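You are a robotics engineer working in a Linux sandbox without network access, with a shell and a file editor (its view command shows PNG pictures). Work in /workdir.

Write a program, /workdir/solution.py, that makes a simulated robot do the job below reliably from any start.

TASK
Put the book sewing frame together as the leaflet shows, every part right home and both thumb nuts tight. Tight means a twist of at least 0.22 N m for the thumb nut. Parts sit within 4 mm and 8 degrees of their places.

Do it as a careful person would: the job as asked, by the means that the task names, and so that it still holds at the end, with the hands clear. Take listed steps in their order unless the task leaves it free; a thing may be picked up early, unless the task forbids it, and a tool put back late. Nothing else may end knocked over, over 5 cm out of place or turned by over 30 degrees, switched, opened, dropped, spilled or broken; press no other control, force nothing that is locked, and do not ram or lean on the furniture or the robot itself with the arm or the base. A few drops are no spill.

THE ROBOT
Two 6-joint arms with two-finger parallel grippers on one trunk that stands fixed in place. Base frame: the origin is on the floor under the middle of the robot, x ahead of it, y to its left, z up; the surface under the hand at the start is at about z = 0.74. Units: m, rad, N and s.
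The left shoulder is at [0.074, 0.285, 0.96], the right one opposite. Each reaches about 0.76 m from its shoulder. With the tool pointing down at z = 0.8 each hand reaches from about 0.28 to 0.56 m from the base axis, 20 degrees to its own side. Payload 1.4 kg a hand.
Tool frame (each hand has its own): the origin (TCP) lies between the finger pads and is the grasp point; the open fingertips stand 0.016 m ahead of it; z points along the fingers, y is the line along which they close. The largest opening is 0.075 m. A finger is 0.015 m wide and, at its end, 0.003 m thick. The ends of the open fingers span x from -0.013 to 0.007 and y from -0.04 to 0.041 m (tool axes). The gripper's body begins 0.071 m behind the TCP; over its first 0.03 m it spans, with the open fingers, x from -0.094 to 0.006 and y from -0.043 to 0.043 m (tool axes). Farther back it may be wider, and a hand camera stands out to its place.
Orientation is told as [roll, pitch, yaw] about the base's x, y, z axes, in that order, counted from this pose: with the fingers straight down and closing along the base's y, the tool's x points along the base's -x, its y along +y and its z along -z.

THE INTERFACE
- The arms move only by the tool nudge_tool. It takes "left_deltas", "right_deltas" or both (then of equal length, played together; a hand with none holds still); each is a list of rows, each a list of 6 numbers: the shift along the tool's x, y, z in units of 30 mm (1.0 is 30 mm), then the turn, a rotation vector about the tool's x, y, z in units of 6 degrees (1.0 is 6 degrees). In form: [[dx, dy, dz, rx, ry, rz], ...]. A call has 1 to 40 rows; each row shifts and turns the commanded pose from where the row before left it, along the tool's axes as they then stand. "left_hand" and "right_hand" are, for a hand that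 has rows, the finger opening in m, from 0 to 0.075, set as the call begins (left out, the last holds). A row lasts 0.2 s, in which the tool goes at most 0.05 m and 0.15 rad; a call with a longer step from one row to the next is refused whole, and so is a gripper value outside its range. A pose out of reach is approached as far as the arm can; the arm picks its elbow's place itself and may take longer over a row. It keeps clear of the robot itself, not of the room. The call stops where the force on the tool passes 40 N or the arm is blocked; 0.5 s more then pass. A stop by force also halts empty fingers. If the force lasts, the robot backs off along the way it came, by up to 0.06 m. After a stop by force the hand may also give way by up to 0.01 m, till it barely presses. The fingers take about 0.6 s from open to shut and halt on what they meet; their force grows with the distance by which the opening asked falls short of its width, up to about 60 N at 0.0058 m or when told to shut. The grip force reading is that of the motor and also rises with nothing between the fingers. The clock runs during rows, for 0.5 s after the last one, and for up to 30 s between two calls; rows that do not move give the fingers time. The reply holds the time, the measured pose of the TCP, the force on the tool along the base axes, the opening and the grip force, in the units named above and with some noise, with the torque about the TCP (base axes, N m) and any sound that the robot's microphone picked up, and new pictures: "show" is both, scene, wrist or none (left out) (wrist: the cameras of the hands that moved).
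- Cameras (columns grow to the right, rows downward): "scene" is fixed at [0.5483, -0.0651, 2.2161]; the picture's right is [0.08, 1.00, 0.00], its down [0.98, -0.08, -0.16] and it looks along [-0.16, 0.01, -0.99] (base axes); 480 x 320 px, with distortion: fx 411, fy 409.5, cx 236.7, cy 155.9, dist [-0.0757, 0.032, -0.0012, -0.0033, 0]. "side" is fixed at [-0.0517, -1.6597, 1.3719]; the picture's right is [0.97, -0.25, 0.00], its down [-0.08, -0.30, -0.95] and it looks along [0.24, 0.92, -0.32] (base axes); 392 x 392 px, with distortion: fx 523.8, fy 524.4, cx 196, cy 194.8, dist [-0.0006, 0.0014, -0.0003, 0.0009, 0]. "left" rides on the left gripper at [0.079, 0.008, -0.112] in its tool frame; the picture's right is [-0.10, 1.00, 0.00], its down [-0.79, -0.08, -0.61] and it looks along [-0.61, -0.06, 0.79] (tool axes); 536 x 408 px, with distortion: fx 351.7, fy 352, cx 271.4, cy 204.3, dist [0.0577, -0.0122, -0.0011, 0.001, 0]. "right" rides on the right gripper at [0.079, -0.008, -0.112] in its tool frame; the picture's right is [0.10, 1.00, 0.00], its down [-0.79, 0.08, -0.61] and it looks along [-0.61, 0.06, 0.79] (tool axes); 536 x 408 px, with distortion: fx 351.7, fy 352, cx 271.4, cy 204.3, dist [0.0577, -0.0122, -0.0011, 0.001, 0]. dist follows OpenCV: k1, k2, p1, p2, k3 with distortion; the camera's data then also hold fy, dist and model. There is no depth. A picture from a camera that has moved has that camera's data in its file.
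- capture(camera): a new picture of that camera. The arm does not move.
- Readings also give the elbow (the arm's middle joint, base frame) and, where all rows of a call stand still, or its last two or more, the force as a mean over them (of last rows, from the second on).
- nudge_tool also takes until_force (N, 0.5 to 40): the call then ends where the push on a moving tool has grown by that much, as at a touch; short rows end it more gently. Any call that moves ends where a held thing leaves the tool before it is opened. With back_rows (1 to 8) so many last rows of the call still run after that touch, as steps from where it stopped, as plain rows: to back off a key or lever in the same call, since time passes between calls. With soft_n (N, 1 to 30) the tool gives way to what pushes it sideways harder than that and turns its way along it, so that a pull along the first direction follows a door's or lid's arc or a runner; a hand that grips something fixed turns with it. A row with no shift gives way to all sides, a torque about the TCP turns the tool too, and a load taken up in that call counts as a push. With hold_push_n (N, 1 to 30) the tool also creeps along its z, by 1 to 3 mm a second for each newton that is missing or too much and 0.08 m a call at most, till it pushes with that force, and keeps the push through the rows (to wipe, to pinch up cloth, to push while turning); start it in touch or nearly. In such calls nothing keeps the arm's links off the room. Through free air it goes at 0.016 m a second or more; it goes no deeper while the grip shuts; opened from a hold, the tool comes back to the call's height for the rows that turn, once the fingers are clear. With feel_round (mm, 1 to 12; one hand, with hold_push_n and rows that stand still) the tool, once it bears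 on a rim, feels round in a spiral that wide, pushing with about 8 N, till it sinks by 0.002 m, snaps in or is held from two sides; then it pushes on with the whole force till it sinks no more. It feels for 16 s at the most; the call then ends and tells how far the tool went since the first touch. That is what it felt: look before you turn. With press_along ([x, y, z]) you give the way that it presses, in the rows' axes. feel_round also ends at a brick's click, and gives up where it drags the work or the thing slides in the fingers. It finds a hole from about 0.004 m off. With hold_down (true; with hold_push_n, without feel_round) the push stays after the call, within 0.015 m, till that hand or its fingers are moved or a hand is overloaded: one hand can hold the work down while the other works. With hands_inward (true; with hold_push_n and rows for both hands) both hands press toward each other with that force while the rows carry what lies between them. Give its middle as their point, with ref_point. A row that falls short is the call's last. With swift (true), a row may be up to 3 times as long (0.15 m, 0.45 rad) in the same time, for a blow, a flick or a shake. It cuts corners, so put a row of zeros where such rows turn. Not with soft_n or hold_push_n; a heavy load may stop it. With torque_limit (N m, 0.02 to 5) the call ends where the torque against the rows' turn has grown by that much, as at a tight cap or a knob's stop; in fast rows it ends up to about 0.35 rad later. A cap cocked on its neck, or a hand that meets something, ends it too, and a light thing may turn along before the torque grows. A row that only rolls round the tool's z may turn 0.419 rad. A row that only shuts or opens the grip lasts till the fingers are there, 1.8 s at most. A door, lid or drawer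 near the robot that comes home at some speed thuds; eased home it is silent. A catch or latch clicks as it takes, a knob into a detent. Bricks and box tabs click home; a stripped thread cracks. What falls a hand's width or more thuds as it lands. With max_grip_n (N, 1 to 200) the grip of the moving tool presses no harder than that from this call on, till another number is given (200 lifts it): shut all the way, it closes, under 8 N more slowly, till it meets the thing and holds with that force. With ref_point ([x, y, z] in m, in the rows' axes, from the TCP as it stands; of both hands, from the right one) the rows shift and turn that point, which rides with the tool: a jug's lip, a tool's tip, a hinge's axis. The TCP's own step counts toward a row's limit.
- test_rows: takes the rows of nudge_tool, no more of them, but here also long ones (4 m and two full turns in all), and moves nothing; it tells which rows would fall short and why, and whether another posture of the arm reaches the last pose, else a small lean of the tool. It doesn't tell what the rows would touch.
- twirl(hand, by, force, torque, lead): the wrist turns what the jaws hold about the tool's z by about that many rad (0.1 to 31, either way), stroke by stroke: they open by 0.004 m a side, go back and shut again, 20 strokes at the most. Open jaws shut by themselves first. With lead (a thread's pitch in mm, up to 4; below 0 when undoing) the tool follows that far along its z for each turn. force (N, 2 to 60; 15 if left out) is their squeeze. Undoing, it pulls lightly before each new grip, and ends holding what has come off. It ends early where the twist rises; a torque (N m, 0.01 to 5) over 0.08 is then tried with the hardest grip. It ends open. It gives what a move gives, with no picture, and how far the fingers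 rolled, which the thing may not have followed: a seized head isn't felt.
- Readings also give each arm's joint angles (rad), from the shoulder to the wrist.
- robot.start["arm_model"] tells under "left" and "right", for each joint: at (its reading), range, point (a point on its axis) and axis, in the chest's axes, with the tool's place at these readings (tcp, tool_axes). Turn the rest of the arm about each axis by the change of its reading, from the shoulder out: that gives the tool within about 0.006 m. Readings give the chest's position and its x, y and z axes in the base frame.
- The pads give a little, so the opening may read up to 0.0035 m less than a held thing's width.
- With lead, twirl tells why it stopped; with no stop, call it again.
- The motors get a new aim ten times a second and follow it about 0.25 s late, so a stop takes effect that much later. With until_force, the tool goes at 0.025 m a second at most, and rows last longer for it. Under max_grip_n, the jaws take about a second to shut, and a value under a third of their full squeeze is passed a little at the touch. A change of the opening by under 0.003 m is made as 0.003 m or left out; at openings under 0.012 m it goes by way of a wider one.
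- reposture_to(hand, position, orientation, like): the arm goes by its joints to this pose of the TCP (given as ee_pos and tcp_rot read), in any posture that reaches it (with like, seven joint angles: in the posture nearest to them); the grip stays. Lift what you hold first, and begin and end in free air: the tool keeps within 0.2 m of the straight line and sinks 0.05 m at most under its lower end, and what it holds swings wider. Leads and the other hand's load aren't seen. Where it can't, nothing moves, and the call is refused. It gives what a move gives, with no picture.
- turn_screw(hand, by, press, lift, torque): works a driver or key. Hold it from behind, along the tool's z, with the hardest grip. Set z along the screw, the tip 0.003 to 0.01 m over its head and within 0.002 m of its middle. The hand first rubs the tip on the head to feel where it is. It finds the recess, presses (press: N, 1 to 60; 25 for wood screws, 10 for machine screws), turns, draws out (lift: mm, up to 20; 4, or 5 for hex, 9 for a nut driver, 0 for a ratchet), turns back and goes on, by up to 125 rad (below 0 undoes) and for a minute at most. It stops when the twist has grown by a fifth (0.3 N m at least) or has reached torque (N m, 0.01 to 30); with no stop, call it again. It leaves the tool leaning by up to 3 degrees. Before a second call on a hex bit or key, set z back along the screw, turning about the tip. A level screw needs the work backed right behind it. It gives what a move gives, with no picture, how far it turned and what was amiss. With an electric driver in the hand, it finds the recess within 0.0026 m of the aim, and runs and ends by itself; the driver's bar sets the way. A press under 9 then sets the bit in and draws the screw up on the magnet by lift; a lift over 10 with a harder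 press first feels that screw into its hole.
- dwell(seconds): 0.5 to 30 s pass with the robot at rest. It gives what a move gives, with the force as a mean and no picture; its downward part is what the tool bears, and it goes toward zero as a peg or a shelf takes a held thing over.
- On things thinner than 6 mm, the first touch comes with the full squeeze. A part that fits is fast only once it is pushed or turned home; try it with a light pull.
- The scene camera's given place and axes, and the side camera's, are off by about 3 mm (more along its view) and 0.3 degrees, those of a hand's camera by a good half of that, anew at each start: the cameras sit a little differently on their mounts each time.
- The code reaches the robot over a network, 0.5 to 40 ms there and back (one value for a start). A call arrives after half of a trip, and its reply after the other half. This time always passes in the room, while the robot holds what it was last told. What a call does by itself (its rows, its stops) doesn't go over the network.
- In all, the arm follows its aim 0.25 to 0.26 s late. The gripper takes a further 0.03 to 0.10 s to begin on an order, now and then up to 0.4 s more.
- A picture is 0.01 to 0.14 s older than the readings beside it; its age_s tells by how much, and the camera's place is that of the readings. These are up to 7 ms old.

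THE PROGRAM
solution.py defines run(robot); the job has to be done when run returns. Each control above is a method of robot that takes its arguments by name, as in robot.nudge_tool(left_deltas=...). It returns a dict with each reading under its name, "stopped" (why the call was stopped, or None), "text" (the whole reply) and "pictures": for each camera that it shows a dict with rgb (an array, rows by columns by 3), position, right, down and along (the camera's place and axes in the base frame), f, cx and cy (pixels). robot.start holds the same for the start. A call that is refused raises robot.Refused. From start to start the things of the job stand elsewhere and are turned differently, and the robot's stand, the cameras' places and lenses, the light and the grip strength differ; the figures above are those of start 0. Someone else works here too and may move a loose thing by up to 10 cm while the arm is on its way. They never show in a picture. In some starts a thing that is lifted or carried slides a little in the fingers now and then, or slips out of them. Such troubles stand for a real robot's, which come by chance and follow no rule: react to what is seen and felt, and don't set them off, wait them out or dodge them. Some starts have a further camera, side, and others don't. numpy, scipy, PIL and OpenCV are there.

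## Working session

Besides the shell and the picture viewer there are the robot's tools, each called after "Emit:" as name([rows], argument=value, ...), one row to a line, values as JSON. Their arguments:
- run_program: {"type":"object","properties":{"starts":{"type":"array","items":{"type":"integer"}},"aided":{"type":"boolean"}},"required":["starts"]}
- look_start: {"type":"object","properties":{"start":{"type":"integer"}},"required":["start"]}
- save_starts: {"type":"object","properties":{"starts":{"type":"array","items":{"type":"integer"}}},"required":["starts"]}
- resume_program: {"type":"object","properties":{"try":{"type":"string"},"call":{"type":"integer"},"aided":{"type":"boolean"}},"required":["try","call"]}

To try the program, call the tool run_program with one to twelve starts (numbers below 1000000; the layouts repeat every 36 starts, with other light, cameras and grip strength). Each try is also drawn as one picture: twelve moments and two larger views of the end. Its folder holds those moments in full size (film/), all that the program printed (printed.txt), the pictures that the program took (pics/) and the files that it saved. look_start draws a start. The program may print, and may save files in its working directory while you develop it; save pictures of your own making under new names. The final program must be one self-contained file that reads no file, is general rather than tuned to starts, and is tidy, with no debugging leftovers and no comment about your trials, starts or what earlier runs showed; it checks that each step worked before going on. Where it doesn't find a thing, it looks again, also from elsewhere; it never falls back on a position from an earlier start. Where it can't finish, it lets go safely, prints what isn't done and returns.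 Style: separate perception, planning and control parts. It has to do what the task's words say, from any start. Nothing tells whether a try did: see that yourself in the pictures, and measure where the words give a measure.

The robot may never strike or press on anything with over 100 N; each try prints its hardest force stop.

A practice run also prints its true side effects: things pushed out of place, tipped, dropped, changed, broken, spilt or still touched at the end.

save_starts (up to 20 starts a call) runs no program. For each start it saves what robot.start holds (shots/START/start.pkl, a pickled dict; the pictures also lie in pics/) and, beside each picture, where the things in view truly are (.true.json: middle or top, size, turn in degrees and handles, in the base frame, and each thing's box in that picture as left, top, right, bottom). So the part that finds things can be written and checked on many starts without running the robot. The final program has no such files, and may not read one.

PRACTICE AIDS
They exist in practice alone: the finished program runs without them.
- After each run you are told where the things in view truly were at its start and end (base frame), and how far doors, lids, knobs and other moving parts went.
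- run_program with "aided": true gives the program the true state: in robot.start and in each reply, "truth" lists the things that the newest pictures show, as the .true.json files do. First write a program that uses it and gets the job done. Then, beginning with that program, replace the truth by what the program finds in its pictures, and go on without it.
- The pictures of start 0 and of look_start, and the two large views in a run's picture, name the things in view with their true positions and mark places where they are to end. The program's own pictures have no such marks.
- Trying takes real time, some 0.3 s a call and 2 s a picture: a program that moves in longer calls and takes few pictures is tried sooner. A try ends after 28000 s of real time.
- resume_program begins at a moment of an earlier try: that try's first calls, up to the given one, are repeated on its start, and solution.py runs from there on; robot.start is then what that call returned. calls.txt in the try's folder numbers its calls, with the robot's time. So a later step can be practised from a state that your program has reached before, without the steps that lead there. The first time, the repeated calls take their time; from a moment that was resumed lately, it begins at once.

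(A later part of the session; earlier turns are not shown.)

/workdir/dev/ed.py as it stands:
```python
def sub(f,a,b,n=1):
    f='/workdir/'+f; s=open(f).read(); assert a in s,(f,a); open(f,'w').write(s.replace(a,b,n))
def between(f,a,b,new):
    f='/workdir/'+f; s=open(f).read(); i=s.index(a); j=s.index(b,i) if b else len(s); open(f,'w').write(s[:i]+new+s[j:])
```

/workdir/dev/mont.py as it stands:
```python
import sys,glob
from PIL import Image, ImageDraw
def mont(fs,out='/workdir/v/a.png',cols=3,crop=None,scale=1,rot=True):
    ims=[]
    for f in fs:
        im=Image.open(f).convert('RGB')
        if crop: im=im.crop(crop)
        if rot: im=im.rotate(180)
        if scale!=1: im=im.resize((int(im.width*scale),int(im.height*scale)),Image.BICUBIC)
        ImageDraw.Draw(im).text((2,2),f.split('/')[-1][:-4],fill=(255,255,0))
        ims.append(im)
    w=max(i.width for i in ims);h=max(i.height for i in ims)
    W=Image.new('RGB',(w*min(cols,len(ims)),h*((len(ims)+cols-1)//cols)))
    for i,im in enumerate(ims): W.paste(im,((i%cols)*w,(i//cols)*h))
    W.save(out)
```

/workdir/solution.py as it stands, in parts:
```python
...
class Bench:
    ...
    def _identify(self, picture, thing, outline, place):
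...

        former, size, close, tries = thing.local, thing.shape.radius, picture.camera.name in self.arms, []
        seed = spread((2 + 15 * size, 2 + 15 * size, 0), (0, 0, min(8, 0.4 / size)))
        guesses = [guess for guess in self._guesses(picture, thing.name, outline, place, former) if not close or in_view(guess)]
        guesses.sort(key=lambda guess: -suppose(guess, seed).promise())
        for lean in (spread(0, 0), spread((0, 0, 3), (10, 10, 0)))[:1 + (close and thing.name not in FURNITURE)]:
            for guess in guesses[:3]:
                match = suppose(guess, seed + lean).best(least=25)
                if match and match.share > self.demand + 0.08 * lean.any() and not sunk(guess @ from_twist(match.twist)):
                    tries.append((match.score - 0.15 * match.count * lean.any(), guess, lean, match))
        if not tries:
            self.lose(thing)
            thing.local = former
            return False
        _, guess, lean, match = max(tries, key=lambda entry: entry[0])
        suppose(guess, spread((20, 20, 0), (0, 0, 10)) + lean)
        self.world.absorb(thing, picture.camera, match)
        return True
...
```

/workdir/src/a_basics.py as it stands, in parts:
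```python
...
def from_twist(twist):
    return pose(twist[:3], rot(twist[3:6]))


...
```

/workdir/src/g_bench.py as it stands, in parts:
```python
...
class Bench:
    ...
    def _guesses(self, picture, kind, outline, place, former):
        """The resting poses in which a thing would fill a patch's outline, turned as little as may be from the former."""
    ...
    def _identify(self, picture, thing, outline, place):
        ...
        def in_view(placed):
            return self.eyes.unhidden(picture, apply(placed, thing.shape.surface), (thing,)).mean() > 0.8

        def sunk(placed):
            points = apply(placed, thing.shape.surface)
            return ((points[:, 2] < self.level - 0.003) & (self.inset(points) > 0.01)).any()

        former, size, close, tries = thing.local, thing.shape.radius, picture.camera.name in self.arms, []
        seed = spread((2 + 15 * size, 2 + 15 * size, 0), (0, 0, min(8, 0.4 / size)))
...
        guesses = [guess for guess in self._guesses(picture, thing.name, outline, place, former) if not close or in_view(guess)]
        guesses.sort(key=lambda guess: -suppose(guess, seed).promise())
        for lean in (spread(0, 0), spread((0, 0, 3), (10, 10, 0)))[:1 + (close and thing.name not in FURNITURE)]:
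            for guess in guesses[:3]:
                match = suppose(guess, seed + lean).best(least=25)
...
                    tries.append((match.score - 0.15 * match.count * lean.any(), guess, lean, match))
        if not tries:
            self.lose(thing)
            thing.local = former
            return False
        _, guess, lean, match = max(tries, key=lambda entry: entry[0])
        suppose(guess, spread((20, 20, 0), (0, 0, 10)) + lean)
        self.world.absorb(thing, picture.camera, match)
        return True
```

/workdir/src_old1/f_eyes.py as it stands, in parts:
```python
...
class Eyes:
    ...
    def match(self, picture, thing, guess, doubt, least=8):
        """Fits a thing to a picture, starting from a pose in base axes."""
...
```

```bash
cd /workdir && PYTHONPATH=dev python - <<'E'
from ed import *
f='src/g_bench.py'
s=open(f).read()
a="""                if match and match.share > self.demand + 0.08 * lean.any() and not sunk(guess @ from_twist(match.twist)):
"""
b="""                if match and match.share > demand + 0.08 * lean.any() and not (lean.any() and sunk(guess @ from_twist(match.twist))):
"""
if a in s:
    s=s.replace(a,b).replace("""        guesses = [guess for guess in self._guesses(picture, thing.name, outline, place, former) if not close or in_view(guess)]
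""","""        demand = self.demand if close else self.FAIR_MATCH
        guesses = [guess for guess in self._guesses(picture, thing.name, outline, place, former) if not close or in_view(guess)]
""")
    open(f,'w').write(s)
E
python dev/t19.py '03[0-9]*' 2>&1 | cut -c1-20 | tr '\n' ';'; cat src/i_plan.py
```

```text
031_start0 bssc b1.0;031_start22 bssc b0.;031_start25 bssc b0.;031_start6 bssc b1.0;032_start4 bssc b0.7;033_start1 bssc b0.7;033_start11 bssc b0.;033_start14 bssc b0.;033_start16 bssc b1.;033_start2 bssc b1.0;033_start7 bssc b0.8;033_start8 bssc b0.7;033_start9 bssc b0.9;# ------------------------------------------------------------------------------------------------------
# Laying the work out
# ------------------------------------------------------------------------------------------------------

LEAFLET_BULK = functools.reduce(lambda shape, k: shape.box((80 + 16 * k, 0, 23 * k), (250 - 32 * k, 450, 46 * k)),
                                range(1, 7), Shape(ANY, 1000))
BED_BULK = Shape(ANY, 1000).box((0, 0, 13), (345, 175, 26))
STAND_BULK = Shape(ANY, 1000).box((0, 0, 105), (190, 135, 210))
UNSEEN_TABLE = Shape(ANY, 1000).box((700, 0, 840), (800, 1600, 210))
HAND_BULK = Shape(ANY, 1000).box((-44, 0, -130), (104, 125, 160)).box((55, 0, -122), (110, 60, 46))
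FINGER_BULK = Shape(ANY, 1000).box((-11, 0, 2), (36, 12, 28)).box((-30, 0, -31), (74, 34, 38))
LIMB_BULK = Shape(ANY, 1000).cylinder(90, -42, 42)
PARKED = np.array([1.55, -0.25, 1.75, 1.25, 0, 0])
STROKE_STEP = 0.125

# Slants of a line of sight, the best first, and spots of a picture that keep the fingers well away from what it shows.
FROM_ABOVE, ASLANT, FROM_THE_SIDE = (0.36, 0.06, 0.2, 0.5, 0.65, 0.8, 0.95), (1.1, 0.95, 1.25, 1.4, 1.55), (1.4, 1.1, 1.25, 1.55)
PAST_THE_FINGERS = ((0, -0.33), (-0.42, -0.28), (0.42, -0.28))


def bodies_of(bench, but=()):
    """The shape and pose of everything that an arm has to keep clear of."""
    bodies = [(STAND_BULK if thing.name == "stand" and thing in bench.unread else thing.shape, thing.pose())
              for thing in bench.world.things if thing not in but]
    return bodies + [(UNSEEN_TABLE, np.eye(4)) if bench.leaflet is None else (LEAFLET_BULK, bench.leaflet)]


def frame_bodies(bed, seat):
    """The frame on a bed at this pose, as it stands when a seat is the last of its step to be filled."""
    done = SEATS[:max(k for k, other in enumerate(SEATS) if other.kind == seat.kind) + 1]
    return [(KINDS["bed"].shape, bed)] + [(KINDS[other.kind].shape, bed @ seat_on_bed(other)) for other in done if other != seat]


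def goals_of(bed, seat):
    return bed @ seat_on_bed(seat) @ KINDS[seat.kind].symmetries


def gaps(bodies, shape, poses):
    """How far a shape is from the bodies at each of the poses."""
    return Room(bodies).clearance(placed_balls(poses, np.pad(shape.surface[None, ::2], ((0, 0), (0, 0), (0, 1)))))


def other_arm_bodies(bench, arm):
    other, = (other for other in bench.arms.values() if other is not arm)
    hand = [(HAND_BULK, other.tool())] + [(FINGER_BULK, other.tool() @ pose(way * (other.opening / 2 + 0.004))) for way in (Y, -Y)]
    return hand + [(LIMB_BULK, pose(ball[:3])) for ball in arm_balls(other.kinematics, other.q)]


def plan_view(bench, point, distance, arms, earlier, slants, spots=((0, -0.2),)):
    """An arm and a tool pose from which its camera sees a point, if possible from elsewhere than the earlier places:
    at one of the spots of its picture, and at one of the slants from the vertical, the nearer to the first the better."""
    best, things = (np.inf, None, None), [(thing.shape, thing.pose()) for thing in bench.world.things]
    grid = np.meshgrid(np.arange(24) * 15 * DEG, slants, (-0.7, 0, 0.7), (1, 1.15, 1.3, 1.5), range(len(spots)))
    yaw, slant, roll, reach, spot = (column.ravel() for column in grid)
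    for arm in arms:
        others = other_arm_bodies(bench, arm)
        planner, screens = Planner(arm, bench.level, bodies_of(bench) + others, WIDEST), Room([(TRUNK, np.eye(4))] + things + others)
        mount = bench.eyes.cameras[arm.side].local
        ahead = unit(np.pad(spots, ((0, 0), (0, 1)), constant_values=1) @ mount[:3, :3].T)[spot]
        across = unit(np.cross(Y, ahead))
        sighting = pose(mount[:3, 3] + ahead * distance * reach[:, None], np.stack([across, np.cross(ahead, across), ahead], -1))
        tools = pose(point, rot_z(yaw) @ rot_y(-slant) @ FINGERS_DOWN @ rot_z(roll)) @ inverse(sighting)
        eyes, q = apply(tools, mount[:3, 3]), planner.joints(tools)
        costs = planner.strain(tools) + (slant - slants[0]) ** 2 + 0.3 * roll ** 2 + 3 * (reach - 1)
        costs += sum(2 * np.exp(-(norm(eyes - eye) / (0.4 * distance)) ** 2) for eye in earlier)
        costs += 0.5 * np.nan_to_num(way_length(arm.q, q))
        for k in np.argsort(costs):
            if costs[k] >= best[0]:
                break
            sight = np.pad(np.linspace(eyes[k], point + 0.015 * Z, 40)[:-7], ((0, 0), (0, 1)))
            if planner.clearance(q[k, None])[0] > 0.022 and screens.clearance(sight[None, None])[0] > 0.008:
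                best = (costs[k], arm, tools[k])
    return best[1:]


def plan_strokes(bench, place, bodies):
    """The cost, the arm, the grasp and the headings of the best stroke for turning a nut down at a place."""
    tools, _ = grasps("nut", NUT_GRIP, np.eye(4))
    tools = tools[(tools[:, 1, 1] > 0.999) & (tools[:, 0, 2] > -0.01)][::2][:3]
    headings = np.arange(math.pi, -math.pi, -STROKE_STEP)
    options = [(np.inf, None, None, None)]
    for arm, grasp in itertools.product(bench.arms.values(), tools):
        planner = Planner(arm, bench.level, bodies, NUT_GRIP.opening)
        stages = staged(pose(place, rot_z(headings)) @ grasp, (0,), (0.02,))
        q = planner.joints(stages)
        able = (q[..., 2] > 0.95).all(1) & (abs(q[:, 0, 3:]) < [1.35, 1.1, 1.9]).all(1)
        if able.any() and bodies:
            able[able] = planner.clearance(q[able, 0]) > 0.0015
        runs = [list(run) for ok, run in itertools.groupby(range(len(able)), able.__getitem__) if ok]
        run = max(runs, key=len, default=[])
        if len(run) > 6:
            cost = 2 / (len(run) * STROKE_STEP) + 1.5 * grasp[0, 2] ** 2 + 3 * (np.maximum(1.5 - q[run, 0, 2], 0) ** 2).mean()
            options.append((cost, arm, grasp, headings[run]))
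    return min(options, key=lambda option: option[0])


def slide(start, end, count):
    """Poses along the bed's way from one pose to another."""
    return np.array([start @ from_twist(twist_between(start, end) * share) for share in np.linspace(0, 1, count)])


def plan_bed(bench, parts):
    """Where the bed should stand, so that each part is within easy reach of its seat."""
    now, shape = bench.bed.pose(), bench.bed.shape
    stands = [(stand.shape, stand.pose()) for stand in bench.things["stand"]]
    loose = [thing for thing in bench.world.things if thing.parent is None and thing.name not in FURNITURE]
    spare = min(0.015, gaps(stands, shape, now[None])[0] - 0.001)
    bar, nuts = STEPS[3][0], STEPS[4]
    bar_grasps = grasps("crossbar", KINDS["crossbar"].grips[0], np.eye(4))
    planners = [Planner(arm, bench.level, [], WIDEST) for arm in bench.arms.values()]
    pickings = {seat: Pickings(bench, seat.kind, parts[seat].pose(), bodies_of(bench, (parts[seat],)))
                for seat in STEPS[0] + STEPS[1] if parts[seat].parent is not bench.bed}

    def costs(bed, way):
        yield min(6, *(plan_placing(p, *bar_grasps, goals_of(bed, bar), bar.depth * MM, True)[0] for p in planners))
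        for nut in nuts:
            place = (bed @ seat_on_bed(nut))[:3, 3]
            yield min(6, plan_strokes(bench, place, [])[0]) + 20 * max(0, 0.37 - place[0])
        for seat, picking in pickings.items():
            yield 0.2 * min(5, picking.transfer(goals_of(bed, seat), seat.depth * MM + 0.01, roughly=True).cost) ** 2
        for thing in loose if len(way) else ():
            yield 0.15 * (gaps([(shape, placed) for placed in way], thing.shape, thing.pose()[None])[0] < 0.02)

    moves = np.array(list(itertools.product(np.arange(-0.24, 0.061, 0.03), np.linspace(-0.12, 0.12, 9), (-0.25, 0, 0.25))))
    moves = moves[(abs(moves[:, 2]) < 4.5 * norm(moves[:, :2])) & (norm(moves) > 0.001)]
    best = (sum(costs(now, [])), now)
    for cost, (x, y, turn) in sorted(zip(0.6 + 3 * norm(moves * [1, 1.3, 0.4]), map(tuple, moves))):
        bed = pose((x, y, 0)) @ now @ pose(axes=rot_z(turn))
        way = slide(now, bed, 7)
        if gaps(stands, shape, way).min() > spare and bench.inset(apply(bed, shape.surface)).min() > 0.01:
            for cost in itertools.accumulate(costs(bed, way), initial=cost):
                if cost > best[0]:
                    break
            else:
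                best = (cost, bed)
    return best[1]


def free_spots(bench, kind, bodies, chance):
    """Poses at which a part could be laid on the table, those nearest to where an arm works best first."""
    shape, count = KINDS[kind].shape, 4000
    places = np.column_stack([chance.uniform([0.24, -0.62], [0.6, 0.62], (count, 2)), np.full(count, bench.level)])
    rest = resting(kind, *KINDS[kind].rests[0])
    spots = pose(places, rot_z(chance.uniform(0, 2 * math.pi, count))) @ pose(-apply(rest, shape.middle) * [1, 1, 0]) @ rest
    spots = spots[bench.inset(apply(spots, shape.surface[::8])).min(1) > 0.022]
    spots = spots[gaps(bodies, shape, spots) > 0.018] if len(spots) else spots
    reach = np.min([norm((spots[:, :3, 3] - arm.kinematics.base)[:, :2]) for arm in bench.arms.values()], 0)
    return spots[np.argsort(abs(reach - 0.32) + chance.uniform(0, 0.15, len(spots)))]


def plan_shift(bench, part, bodies, keep_off, onward, chance, first_choice=None):
    """A transfer that lays a part down where it is handier. onward tells the cost of going on from a pose."""
    pickings, options = Pickings(bench, part.name, part.pose(), bodies, any_grip=True), [NO_TRANSFER]
    spots = list(free_spots(bench, part.name, bodies + keep_off, chance)[:200]) if pickings.ways else []
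    for spot in spots if first_choice is None else [first_choice] + spots:
        step = pickings.transfer(spot @ KINDS[part.name].symmetries)
        if np.isfinite(step.cost):
            options.append(step._replace(cost=step.cost + min(onward(spot), 50) + norm((spot - part.pose())[:3, 3])))
        if sum(option.cost < 50 for option in options) >= 12:
            break
    return min(options, key=lambda option: option.cost)
```

```bash
cd /workdir && cat src/m_hands.py
```

```text
class Hunt:
    """Where a hole may truly be, as a shift along x and y and a turn against where it is believed to be."""

    CATCH = 0.8 * MM

    def __init__(self, span, sight):
        draws = np.random.default_rng(0).standard_t(4, (500, 4)).clip(-5, 5)
        shifts, turns = draws[:, :2] * 0.55 * MM + draws[:, 2:3] * sight[:2], draws[:, 3] * (0.004 + 0.25 * MM / max(span, 0.007))
        self.marks, self.odds = np.column_stack([shifts, turns]), np.ones(len(draws))
        self.scale = np.array([1, 1, span + min(span, 0.008)])

    def _catches(self, tried):
        return np.exp(-(norm((tried[..., None, :] - self.marks) * self.scale) / self.CATCH) ** 3)

    def best(self):
        chances = self._catches(self.marks) * self.odds
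        return np.average(self.marks, 0, chances[chances.sum(1).argmax()])

    def rule_out(self, tried):
        self.odds = self.odds ** 0.9 * (1 - 0.85 * self._catches(tried))


class Hands:
    """What the arms can do. One of them works while the other is parked or looks on."""

    HOVER = 0.004

    def __init__(self, bench):
        self.bench, self.world, self.arms = bench, bench.world, list(bench.arms.values())

    # --- Moving and looking ---

    def planner(self, arm, opening=None, alone=False):
        load = arm.held and (arm.held.shape, arm.held.local)
        bodies = bodies_of(self.bench, (arm.held,)) + ([] if alone else other_arm_bodies(self.bench, arm))
        return Planner(arm, self.bench.level, bodies, opening or arm.opening, None if opening else load, reserve=0.005)

    def travel(self, arm, q):
        path = self.planner(arm).route(q) if np.isfinite(q).all() else None
        if path is None:
            raise Setback(f"there is no free way for the {arm.side} arm")
        arm.follow(path, still=2)

    def park(self, arm):
        parked = PARKED * [SIDES[arm.side], 1, 1, 1, 1, 1]
        arm.bound_for = None
        if way_length(arm.q, parked) > 0.05:
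            self.travel(arm, parked)

    def go(self, arm, tool, opening=None):
        """Takes a hand to a pose; its fingers go to an opening at whichever end leaves them the narrower on the way."""
        for other in self.arms:
            if other is not arm:
                self.park(other)
        if opening and opening < arm.opening - 0.003 and self.planner(arm, opening).clearance(arm.q[None])[0] > 0.004:
            arm.grip(opening, still=1)
        arm.bound_for = self.planner(arm).joints(tool)
        self.travel(arm, arm.bound_for)
        if opening and abs(opening - arm.opening) > 0.003:
            arm.grip(opening, still=2)
        arm.synchronise()

    def view(self, point, distance, earlier, arms=None, slants=FROM_ABOVE):
        """Looks at a point from a place that is not among the earlier ones, and adds that place to them."""
        arm, tool = plan_view(self.bench, point, distance, arms or [arm for arm in self.arms if not arm.held], earlier, slants)
        if arm is None:
            return {}
        self.go(arm, tool, WIDEST)
        earlier.append(self.bench.eyes.cameras[arm.side].pose()[:3, 3])
        return self.bench.look(arm)

    # --- Taking and letting go ---

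    @staticmethod
    def centre(arm, tool, between=1.5 * MM):
        """Settles a hand at a pose, within a tolerance along the line between its fingers."""
        tolerance = np.array([1.5 * MM, between, 1.5 * MM] + [2.5 * DEG] * 3)
        arm.settle(tool, np.zeros(3), adjoint(pose(axes=tool[:3, :3].T)) / tolerance[:, None])

    def reach_for(self, part, transfer):
        """Brings the open fingers round a part."""
        def tool(back):
            return part.pose() @ transfer.grasp @ pose(-back * Z)

        arm, opening, planned = transfer.arm, transfer.grip.opening, tool(0)
        self.go(arm, tool(APPROACH), opening)
        if not self.bench.look(arm).get(part):
            raise Missing(part)
        if norm(twist_between(planned, tool(0)) * [1, 1, 1, 0.05, 0.05, 0.05]) > 0.012:
            raise Setback(f"the {part.name} lies otherwise than it seemed")
        arm.line(tool(0.02))
        if self.bench.look(arm).get(part) is False:
            raise Missing(part)
        arm.line(tool(0.002), 0.006)
        self.centre(arm, tool(0.0005), 0.7 * MM)
        shallow = apply(inverse(transfer.grasp), np.array(transfer.grip.holds) * MM)[:, 2].min() > 0.011
        if shallow and middle_of(part)[2] - self.bench.floor(middle_of(part)) < 0.0085:
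            arm.dip(arm.tool()[:3, 3], 0.004)

    def squeeze(self, arm, grip, force=200):
        arm.grip(0, max_grip_n=force)
        if not arm.spans(grip):
            arm.grip(0)
        if not arm.spans(grip):
            self.back_off(arm, grip)
            raise Setback("the fingers missed their part")

    def back_off(self, arm, grip):
        arm.held = None
        arm.grip(None, still=0)
        arm.grip(max(grip.opening, min(arm.opening + 0.008, WIDEST)))
        for shift in (-0.025 * arm.tool()[:3, 2], 0.02 * Z, -0.012 * arm.tool()[:3, 2]):
            if np.isfinite(self.planner(arm).joints(pose(shift) @ arm.tool())).all():
                return arm.line(pose(shift) @ arm.tool())

    def grasp(self, part, transfer):
        self.reach_for(part, transfer)
        self.squeeze(transfer.arm, transfer.grip)
        self.bench.take_up(part, transfer.arm, transfer.grip)

    def pick(self, part, transfer):
        self.grasp(part, transfer)
        transfer.arm.line(pose(LIFT * Z) @ transfer.arm.tool(), 0.006, still=2, learn=False)
        self.check_hold(transfer.arm)

    def check_hold(self, arm):
        if not arm.spans(arm.hold):
            raise Setback(f"the {arm.held.name} slipped")
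        return self.bench.look(arm)

    def put_down(self, arm, goal):
        part = arm.held
        self.go(arm, pose(0.02 * Z) @ goal @ inverse(part.local))
        self.check_hold(arm)
        arm.line(pose(0.003 * Z) @ goal @ inverse(part.local), 0.006)
        arm.line(pose(-0.002 * Z) @ goal @ inverse(part.local), 0.003, learn=False)
        self.world.put(part, None, pose((part.pose() - goal)[:3, 3] * [1, 1, 0]) @ goal, 0)
        self.world.loosen(part, spread((2, 2, 0), (0, 0, min(5, 0.2 / part.shape.radius))), level_frame(part))
        self.back_off(arm, arm.hold)
        if not self.bench.look(arm).get(part):
            raise Missing(part)

    # --- Fitting ---

    def insert(self, arm, base, seat_pose, depth):
        """Slides the held part down into or onto its seat, given in the frame of the base, and leaves it there."""
        part, ways = arm.held, seat_pose @ KINDS[arm.held.name].symmetries
        fitting = Fitting(arm, base, nearest(ways, inverse(base.pose()) @ part.pose()), depth)
        if not fitting.well_in():
            planner = self.planner(arm, arm.hold.opening, alone=True)
            cost, _, goal = plan_placing(planner, inverse(part.local)[None], np.zeros(1), base.pose() @ ways, depth)
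            if np.isinf(cost):
                raise Awkward(f"the {part.name} cannot be fitted as it is held")
            fitting = Fitting(arm, base, inverse(base.pose()) @ goal, depth)
            self.go(arm, fitting.tool(depth + OVERHEAD))
            if self.check_hold(arm).get(self.bench.bed) is False:
                raise Missing(self.bench.bed)
            arm.line(fitting.tool(depth + self.HOVER + 0.003), 0.006, still=2)
            self.check_hold(arm)
            self.find_way_in(fitting)
        self.slide_home(fitting)
        left = max(fitting.height(), 0) / 2
        placed = inverse(base.pose()) @ pose(left * Z) @ fitting.seat()
        self.world.put(part, base, placed, SEATED_PLAY[part.name] + spread((0, 0, left / MM), 0))
        self.back_off(arm, arm.hold)
        self.check_seat(fitting)

    def call_onlooker(self, fitting):
        """Brings the other hand's camera to a new place from which it sees the held part and its way in."""
        part, others = fitting.part, [arm for arm in self.arms if arm is not fitting.arm]
        slants = FROM_THE_SIDE if part.name in ("collar", "crossbar", "nut") else ASLANT
        arm, tool = plan_view(self.bench, fitting.foot() + 0.015 * Z, 0.19 + 0.45 * part.shape.radius, others,
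                              fitting.viewpoints, slants, PAST_THE_FINGERS)
        if arm is not None:
            arm.grip(WIDEST, still=0)
            self.travel(arm, self.planner(arm).joints(tool))
            fitting.onlooker = arm
            fitting.viewpoints.append(self.bench.eyes.cameras[arm.side].pose()[:3, 3])
            self.world.loosen(part, spread((1, 0, 1), 0), inverse(part.local))
            self.world.loosen(part, spread(0, (0, 0, 4 * (len(fitting.arm.hold.lines) > 1))))
            self.inspect(fitting)

    def inspect(self, fitting):
        """Looks at a held part and its seat, either of which may have given way at a touch."""
        self.world.loosen(fitting.part, IN_HAND_PLAY, inverse(fitting.part.local))
        self.world.loosen(fitting.part, spread(0, (0, 0, 0.7 * (len(fitting.arm.hold.lines) > 1))))
        self.bench.sway((fitting.base, fitting.base.parent or fitting.base), 0.2)
        if fitting.onlooker:
            self.bench.look(fitting.onlooker)
        self.check_hold(fitting.arm)

    def find_way_in(self, fitting):
        """Hunts for the way in: first alone, if the hand's own camera sees enough, and then with the other looking on."""
        for dips in (2, 7, 7)[fitting.part.name in ("upright", "hanger"):]:
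            if dips > 2:
                self.call_onlooker(fitting)
            sight = unit(fitting.foot() - self.bench.eyes.cameras[fitting.arm.side].pose()[:3, 3])
            hunt = Hunt(fitting.span, sight * (0.3 if fitting.onlooker else 0.9) * MM)
            if any(self.try_way_in(fitting, hunt) for _ in range(dips)):
                return
        fitting.arm.line(fitting.tool(fitting.depth + OVERHEAD))
        raise Awkward(f"the {fitting.part.name} does not go in")

    def try_way_in(self, fitting, hunt):
        """Lines the part up just above its way in and dips it. Tells whether it went in rather than onto the rim."""
        arm, depth, mark = fitting.arm, fitting.depth, hunt.best()
        for _ in range(6):
            if arm.settle(*fitting.hover(self.HOVER, mark), tries=1):
                break
        tried = fitting.landing()
        arm.dip(fitting.foot(), fitting.height() - depth + 0.007)
        if fitting.height() < depth - 0.003:
            self.inspect(fitting)
            if fitting.height() < depth - 0.0025:
                return True
        hunt.rule_out(tried)
        arm.dip(fitting.foot(), min(fitting.height() - depth, 0) - self.HOVER - 0.002)
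        self.inspect(fitting)
        return False

    def slide_home(self, fitting):
        """Lowers a part that has entered as far as the fingers have room, and presses it there."""
        arm, part = fitting.arm, fitting.part
        planner, heights = self.planner(arm, arm.hold.opening), np.arange(9) * MM
        gaps_left = planner.clearance(np.nan_to_num(arm.linkage.joints(np.array([fitting.tool(h) for h in heights]))))
        end = heights[np.argmax(gaps_left >= min(0.001, gaps_left.max()))]
        self.world.loosen(part, spread((0.5, 0.5, 0), 0))
        self.world.constrain(part, fitting.base, np.eye(6)[:2], twist_between(part.pose(), fitting.seat())[:2], 0.6 * MM)
        push = 0
        while push <= 12:
            before = fitting.height()
            step = max(end, before - 0.016)
            push = max(push, 2 * (step == 0))
            arm.line(fitting.tool(step), 0.005, learn=False, extra=arm.offset_for(fitting.foot(), -push * Z))
            if fitting.height() < end + 0.002:
                self.inspect(fitting)
                if fitting.height() < end + 0.002:
                    return
            push += 3 if fitting.height() > before - 0.002 else 0.1
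        if not fitting.well_in():
            arm.line(fitting.tool(fitting.depth + OVERHEAD), learn=False)
            raise Setback(f"the {part.name} sticks on its way in")

    def check_seat(self, fitting):
        """Makes sure that a part is right home: from where the hand has let it go or, if need be, from the side."""
        part, base, earlier, sightings = fitting.part, fitting.base, [], []
        for doubt in (2, 4, 6):
            self.world.loosen(part, spread((0, 0, doubt), 0))
            distance = 0.2 + 0.5 * part.shape.radius
            seen = self.view(middle_of(part), distance, earlier, slants=ASLANT) if sightings else self.bench.look(fitting.arm)
            sightings.append(seen.get(part))
            if seen.get(part) and fitting.height() + self.world.doubt(part, base)[2, 2] ** 0.5 < 0.0032:
                break
        else:
            if False in sightings[1:] and True not in sightings:
                raise Missing(part)
            if True in sightings and fitting.height() > 0.003:
                raise Setback(f"the {part.name} is not right home")
        self.world.constrain(part, base, np.eye(6)[2], twist_between(part.local, fitting.local)[2], 0.1 * MM)

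    def drag(self, anchor, transfer, target):
        """Slides the bed to a pose by an anchor that sits in it."""
        arm, grip, bed, step = transfer.arm, transfer.grip, self.bench.bed, 0.012
        self.reach_for(anchor, transfer)
        self.squeeze(arm, grip)
        start, placed = arm.tool(), bed.pose()
        way = (target @ inverse(placed) @ start - start)[:3, 3]
        turn = heading(target @ inverse(placed))

        def along(distance):
            return pose(unit(way) * distance) @ turned_about(start[:3, 3], rot_z(turn * distance / norm(way))) @ start

        def done():
            return (arm.tool() - start)[:3, 3] @ unit(way)

        pull, trim = 3.0, np.zeros(6)
        try:
            for _ in range(round(norm(way) / step) + 12):
                before = done()
                if before > norm(way) - 0.005 or not arm.spans(grip):
                    break
                trim = np.clip(trim + 0.4 * (arm.joints(along(before)) - arm.q), -0.06, 0.06)
                extra = trim + arm.offset_for(arm.tool()[:3, 3], pull * unit(way) - 2 * Z)
                arm.follow([arm.joints(along(before + share * step)) for share in (0.5, 1)], 0, extra, learn=False)
                pull = np.clip(pull + 1.5 * (1 - (done() - before) / step), 0, 18)
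        finally:
            moved = pose((arm.tool() - start)[:3, 3] * [1, 1, 0]) @ turned_about(start[:3, 3], rot_z(heading(arm.tool() @ inverse(start))))
            self.world.put(bed, None, moved @ placed, spread((5, 5, 0), (0, 0, 4)))
            self.back_off(arm, grip)
        if not self.bench.look(arm).get(bed):
            raise Missing(bed)

    # --- Screwing ---

    def screw(self, nut, upright, arm, grasp, headings):
        """Runs a nut down its stud, stroke by stroke with a grip so light that it slips at the end, and tightens it."""
        def tools(angles, rise=0.004):
            return pose(apply(upright.pose(), (NUT_TIGHT + rise) * Z), rot_z(angles)) @ grasp

        def height():
            self.bench.sway((upright.parent,), 0.15)
            self.world.loosen(nut, spread((0.1, 0.1, 1), (0, 0, 15)))
            self.bench.look(arm)
            return apply(nut.local, nut.shape.middle)[2] - nut.shape.middle[2] - NUT_TIGHT

        self.go(arm, tools(headings[0]) @ pose(-0.02 * Z), NUT_GRIP.opening)
        height()
        arm.line(tools(headings[0]), 0.006)
        stroke, felt = headings[0] - headings[-1], []
        while len(felt) * stroke < 2 * NUT_TURNS:
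            arm.synchronise()
            left = height()
            heavy = not felt or felt[-1] > min(0.16, np.median(felt) + 0.05) or len(felt) * stroke > NUT_TURNS
            if left < 0.0035 and heavy and self.nip_up(arm, nut, tools(headings[0], 0.001)):
                return self.back_off(arm, NUT_GRIP)
            rise = np.clip(left, 0.002, 0.006)
            self.centre(arm, tools(headings[0], rise))
            self.squeeze(arm, NUT_GRIP, 8)
            arm.follow([arm.joints(tool) for tool in tools(headings[1:], rise)], learn=False)
            felt.append(arm.twist())
            arm.grip(NUT_GRIP.opening)
            arm.follow([arm.joints(tool) for tool in tools(headings[-2::-1], rise + 0.002)], still=0)
        raise Setback("a thumb nut does not come down")

    def nip_up(self, arm, nut, tool):
        """Turns a nut by small steps in a hard grip, if it has come down. Tells whether it is tight."""
        def turn(start, steps):
            arm.follow([arm.joints(turned_about(middle_of(nut), rot_z(-0.02 * steps)) @ start)], still=2, learn=False)
            return arm.twist()

        self.centre(arm, tool)
        idle = np.median([turn(tool, steps) for steps in range(2, 6)][1:])
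        self.squeeze(arm, NUT_GRIP)
        start, twists = arm.tool(), [0]
        while len(twists) < 6 or max(twists) > 0.014 * len(twists):
            twists.append(turn(start, len(twists)) - max(idle, 0))
            if np.mean(twists[-2:]) > NUT_TORQUE or sum(twist > 0.8 * NUT_TORQUE for twist in twists) > 6:
                return True
        arm.grip(NUT_GRIP.opening)
        return False
```

```bash
cd /workdir; grep -n "hanger\|SETBACK\|> pick\|!! " runs/033_start2/log.txt | awk -F: '$1>60' | sed -n 1,75p | cut -c1-175
```

```text
73:    p20l hanger True 0.89>0.89/117 [-11.3  -0.5   2.1] [-0.  12.3  2.4] err [ 0.8 -0.5 -0. ] tilt 79/79 yaw -78/-78.0
86:    p22l hanger True 0.84/111 [-0.  -0.3  0.8] [-0.   0.2  0.7] err [-0.5 -0.1 -0. ] tilt 79/79 yaw -78/-78.0
91:    p22l hanger True 0.72>0.84/128 [3.6 1.1 2.1] [ 1.8 -7.6  6. ] err [-0.4  0.5 -0.1] tilt 79/79 yaw 36/36.0
93:= step 2 move_aside hanger@81 c67 t176 real 111
94:  > pick c67 p22 hanger[ 702 -414  747] right w0.022 cost 6.0 endtilt 0.86
95:    p23r hanger True 0.86/116 [ 1.4 -2.6 -1.8] [ 0.1 -0.3  0.6] err [-2.  -2.3 -0. ] tilt 79/79 yaw 154/153.0
96:    p24r hanger True 0.87/116 [ 0.9 -1.1  0.5] [-0.1  0.   0.1] err [-2.  -2.1 -0. ] tilt 79/79 yaw 154/153.0
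97:    p25r* hanger False 0.48>0.48/74 [ 5.8  9.6 -1.8] [15.7 -6.8  1.9] err [ 3.1 -6.5 -0.4] tilt 79/80 yaw 156/133.0
99:  !! 81 nudge_tool ['stopped in row 8 (right hand): the held thing left the tool; the commanded pose is now the measured one']
100:  !! SETBACK c81 p25 the right arm stopped: stopped in row 8 (right hand): the held thing left the tool; the commanded pose is now the measured one ['move_aside', 'put_dow
104:    p26r hanger True 0.84/80 [-0.   0.1 -0.2] [-0.   0.1  0.7] err [-1.2 -0.8 -0. ] tilt 79/79 yaw 62/62.0
106:    p26r hanger False 0.43>0.56/117 [-0.8 -2.4 11. ] [-1.2  2.2 51.2] 
111:    p27r hanger False 0.15>0.15/116 [14.7  0.1 -0.6] [ 0.  -2.8 -0.8] 
116:    p29r hanger False 0.57>0.71/116 [ 8.4 10.6  2.9] [ 15.2 -12.3   6.6] 
124:    p31r hanger True 0.79/89 [ 0.8 -0.2  0.2] [ 0.   0.3 -0.2] err [-0.9 -1.  -0. ] tilt 79/79 yaw 62/62.0
127:    p32r hanger True 0.67>0.67/124 [ 1.3 -0.2 -0.7] [-0.  -0.1  0.3] err [-0.8 -0.9 -0. ] tilt 79/79 yaw 62/62.0
135:    p35r hanger True 0.61>0.66/110 [ 0.3 -1.8 -0.9] [-0.1  2.1  0.4] err [-0.7 -1.  -0. ] tilt 79/79 yaw 62/62.0
136:    p35r hanger False 0.51>0.60/127 [-0.7  6.7  6.9] [ 10.6   1.6 -25.9] 
140:    p36r hanger True 0.90/68 [-0.2  0.1  0.4] [-0.1 -0.   0.2] err [-1.1 -1.3 -0.1] tilt 79/79 yaw 62/62.0
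149:    p38r hanger True 0.59>0.69/126 [ 0.7 -2.3  1.4] [ 0.3 -0.1  0.1] err [-1.5 -1.7 -0.1] tilt 79/79 yaw 62/62.0
163:    p40r hanger True 0.84/106 [-0.1 -0.2 -0.2] [ 0.1  0.1 -0.1] err [-1.3 -1.8 -0.1] tilt 79/79 yaw 62/62.0
179:    p44l hanger True 0.71>0.81/89 [ 1.  -0.1  0.1] [-0.  -1.1 -0.4] err [-0.4 -1.2 -0. ] tilt 79/79 yaw -78/-78.0
188:    p46l hanger True 0.86/125 [ 0.1 -0.2  0.2] [-0.  -0.   0.3] err [-0.4 -1.1 -0. ] tilt 79/79 yaw -78/-78.0
189:    p46l hanger True 0.86/110 [ 0.  -0.2  0.1] [0.  0.1 0.6] err [-0.1 -0.4 -0.1] tilt 79/79 yaw 36/36.0
194:    p47l hanger True 0.74>0.75/109 [-0.8 -0.1  0.4] [-0.   0.7 -0. ] err [-0.5 -1.2 -0. ] tilt 79/79 yaw -78/-78.0
195:    p47l hanger True 0.92/32 [-0.1 -0.2 -0.1] [ 0.  -0.   0.1] err [-0.3 -0.5 -0.1] tilt 79/79 yaw 36/36.0
211:    p49l hanger True 0.81/106 [-1.4 -0.9 -0.5] [ 0.2 -0.  -0.2] err [-0.5 -0.6 -0.1] tilt 79/79 yaw 36/36.0
221:  !! SETBACK c165 p51 a hanger cannot be found ['recover', 'find_missing']
226:    p52r hanger False 0.18>0.18/116 [ 0.9  1.2 -7.3] [ 0.  12.2  2.1] 
230:    p53r hanger True 0.79/81 [ 0.  0. -0.] [-0.   0.   0.3] err [-1.1 -1.5 -0.1] tilt 79/79 yaw 62/62.0
232:    p53r hanger False 0.48>0.61/124 [ 1.   3.3 -2.8] [ 6.9 -6.5 49.1] 
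237:    p55r hanger True 0.61>0.75/116 [ 8.4 10.4  2.4] [ 15.5 -12.1   5.9] err [-0.6 -3.8 -2.1] tilt 79/86 yaw 134/147.0
238:  > pick c177 p55 hanger[ 562 -515  747] right w0.02 cost 2.3 endtilt 0.36
241:    p56r hanger True 0.97/18 [-0.1 -0.2 -0. ] [ 0.   0.  -0.2] err [-1.1 -1.6 -0.1] tilt 79/79 yaw 62/62.0
242:    p56r hanger False 0.38>0.41/105 [ 5.1 -0.1 -0.4] [-0.2 -6.3 -1.1] err [-0.7 -3.9 -2.1] tilt 79/86 yaw 134/147.0
243:  !! SETBACK c181 p56 the hanger is not where it was ['move_aside', 'pick', 'grasp', 'reach_for']
246:    p57r hanger False 0.29>0.48/117 [ 3.3 -0.2 -0.2] [-0.  -2.3 -0. ] err [-0.8 -3.8 -2.1] tilt 79/86 yaw 134/147.0
250:    p58r hanger False 0.59>0.73/117 [6.7 5.9 1.5] [  9.2 -12.4  25.1] 
254:    p59r hanger True 0.59>0.61/36 [-1.   0.2 -0.6] [0.  0.9 0.3] err [-1.4 -1.6 -0.1] tilt 79/79 yaw 62/62.0
256:    p59r hanger False 0.44>0.55/116 [6.7 4.1 0.2] [ 4.7 -9.9 44.1] 
262:    p61r hanger False 0.33>0.60/113 [12.3 -6.4 -0.4] [ -3.1 -24.1  38.6] 
273:    p64r hanger False 0.58>0.80/79 [ 9.   6.  -1.7] [  8.9 -16.2  30. ] 
279:    p65r hanger False 0.54>0.63/116 [2.2 5.3 6.2] [6.3 1.5 7.1] 
283:    p66r hanger True 0.85/34 [ 0.  -0.1 -0.2] [0.1 0.  0.1] err [-1.3 -1.6 -0.1] tilt 79/79 yaw 62/62.0
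289:    p67r hanger True 0.79/105 [0.1 0.1 0.1] [-0.   0.1 -0. ] err [-1.1 -1.6 -0.1] tilt 79/79 yaw 62/62.0
304:    p70r hanger True 0.85/128 [-0.  -0.1 -0. ] [ 0.   0.  -0.2] err [-1.1 -1.6 -0.1] tilt 79/79 yaw 62/62.0
315:    p73l hanger True 0.99/14 [-0.1  0.1 -0.1] [-0.  0. -0.] err [-0.5 -1.2 -0. ] tilt 79/79 yaw -78/-78.0
320:    p74l hanger True 0.74>0.83/86 [ 0.8 -0.1 -0.1] [-0.  -0.9 -0.2] err [-0.6 -1.2 -0. ] tilt 79/79 yaw -78/-78.0
329:    p76l hanger True 0.85/98 [ 0.5 -0.9  0.5] [-0. -0.  0.] err [-0.5 -1.2 -0. ] tilt 79/79 yaw -78/-78.0
330:    p76l hanger True 0.89/98 [-0.2 -0.4  0.5] [ 0. -0.  0.] err [-0.3 -0.6 -0.1] tilt 79/79 yaw 36/36.0
336:    p77l hanger True 0.96/61 [-0.  -0.1 -0. ] [-0.  -0.   0.1] err [-0.3 -1.1 -0. ] tilt 79/79 yaw -78/-78.0
337:    p77l hanger True 0.68>0.76/41 [ 0.  -0.2  0.9] [0.  0.6 0.1] err [ 0.1 -0.6 -0.1] tilt 79/79 yaw 36/36.0
350:    p79l hanger False 0.28>0.38/121 [-3.2 -7.2  3.4] [-13.5 -10.1 -22.9] 
356:  !! SETBACK c260 p81 a hanger cannot be found ['recover', 'find_missing']
363:    p83r hanger True 0.59>0.60/31 [-0.8  0.   0.1] [0.  0.3 0.2] err [-0.9 -1.4 -0.1] tilt 79/79 yaw 62/62.0
365:    p83r hanger False 0.42>0.53/116 [-7.7  6.8 -2.3] [11.5  4.4 42. ] 
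371:    p85r hanger False 0.32>0.66/113 [ 9.8 -7.7 -1.3] [ -6.7 -22.3  49.5] 
378:    p88r hanger True 0.59>0.70/97 [0.9 1.4 0.3] [-0.   0.3 -0.5] err [-0.8 -1.4 -0. ] tilt 79/79 yaw 62/62.0
392:    p92r hanger True 0.89/105 [-0.2 -0.4  0. ] [ 0.   0.  -0.1] err [-0.8 -1.4 -0. ] tilt 79/79 yaw 62/62.0
396:    p93r hanger True 0.76/104 [ 0.1 -0.1 -0. ] [ 0.1 -0.   0.1] err [-0.7 -1.4 -0. ] tilt 79/79 yaw 62/62.0
421:    p97r hanger True 0.77/128 [-0.2 -0.2 -0.1] [ 0.1 -0.  -0.1] err [-0.9 -1.5 -0.1] tilt 79/79 yaw 62/62.0
432:    p99l hanger True 0.73>0.73/121 [-0.  0. -0.] [-0.  -0.   0.1] err [-0.4 -1.2 -0. ] tilt 79/79 yaw -78/-78.0
436:    p100l hanger True 0.91/64 [-0.2 -0.2  0. ] [-0.  0.  0.] err [-0.4 -1.2 -0. ] tilt 79/79 yaw -78/-78.0
445:    p102l hanger True 0.65>0.65/55 [ 0.   0.1 -0. ] [ 0. -0.  0.] err [-0.4 -1.3 -0. ] tilt 79/79 yaw -78/-78.0
446:    p102l hanger True 0.90/126 [ 0.  -0.2 -0.2] [0.  0.  0.3] err [-0.1 -0.7 -0.1] tilt 79/79 yaw 36/36.0
451:    p103l hanger True 0.77/109 [ 0.  -0.2  0.1] [-0.1  0.  -0. ] err [-0.3 -1.2 -0. ] tilt 79/79 yaw -78/-78.0
452:    p103l hanger True 0.61>0.76/48 [ 1.1 -0.4  1.5] [-0.1 -2.1 -0.9] err [ 0.2 -0.7 -0.1] tilt 79/79 yaw 36/36.0
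466:    p105l hanger True 0.80/106 [-0.5 -1.3 -0.8] [ 0.2 -0.1  0.1] err [ 0.1 -0.8 -0.1] tilt 79/79 yaw 36/36.0
472:  !! SETBACK c342 p107 a hanger cannot be found ['lay_out', 'persist', 'persist', 'recover', 'find_missing']
476:    p108r hanger True 0.61>0.71/117 [5.8 5.5 0.9] [  9.  -11.8  24.6] err [-2.  -2.4 -2.1] tilt 79/86 yaw 129/147.0
477:= step 2 move_aside hanger@81 c346 t707 real 454
478:  > pick c346 p108 hanger[ 561 -513  747] right w0.02 cost 2.2 endtilt 0.40
481:    p109r hanger True 0.95/19 [-0.  -0.  -0.8] [ 0.1  0.2 -0. ] err [-0.9 -1.4 -0. ] tilt 79/79 yaw 62/62.0
482:    p109r hanger False 0.37>0.38/105 [-0.  -0.1 -0.3] [-0.  -0.7  0.3] err [-1.9 -2.4 -2.1] tilt 79/86 yaw 129/147.0
483:  !! SETBACK c350 p109 the hanger is not where it was ['move_aside', 'pick', 'grasp', 'reach_for']
```

```bash
cd /workdir && cat dev/crop.py; PYTHONPATH=dev python -c "
from mont import mont
import glob
f=[glob.glob('runs/%s/d%03d*.jpg'%(r,n))[0] for r,n in [('033_start2',24),('033_start2',25),('033_start2',55),('033_start2',56),('033_start14',37),('033_start14',38),('033_start14',39),('033_start8',30),('033_start8',31)]]
mont(f,cols=3,scale=.6,rot=False)
"; grep -n "hanger\|SETBACK\|!! " runs/033_start14/log.txt | grep -A14 "pick c12[0-9]" | cut -c1-150 | head -16
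```

```text
# crop.py kind half zoom run:n ... : raw crops round the held (or nearest) thing of a kind -> v/a.png
exec(open('/workdir/dev/rp.py').read())
kind,H,K=sys.argv[1],int(sys.argv[2]),int(sys.argv[3]); ims=[]
for a in sys.argv[4:]:
    run,n=a.split(':'); bench,arm,data,truth=load(f'/workdir/runs/{run}/l{int(n):03d}.pkl')
    bench.look(arm); pic=bench.eyes.take(arm.side); L=pic.camera.pose()
    t=next((x.held for x in bench.arms.values() if x.held),None) or min(filter(bench.knows,bench.things[kind]),key=lambda t:norm(middle_of(t)-apply(L,0.15*Z)))
    u,v=np.round(pic.project(apply(inverse(L),middle_of(t)))).astype(int)
    im=canvas(data,K)
    if not os.environ.get('RAW'): draw(im,bench.eyes,pic,t,(0,255,255),K)
    im=np.pad(im,((H*K,H*K),(H*K,H*K),(0,0)))[v*K:(v+2*H)*K,u*K:(u+2*H)*K][::-1,::-1].copy()
    cv2.putText(im,a,(3,12),0,0.4,(255,255,0)); ims.append(im)
while len(ims)%4 and len(ims)>4: ims.append(ims[0]*0)
cv2.imwrite('/workdir/v/a.png',np.vstack([np.hstack(ims[k:k+4]) for k in range(0,len(ims),4)])[...,::-1])
```

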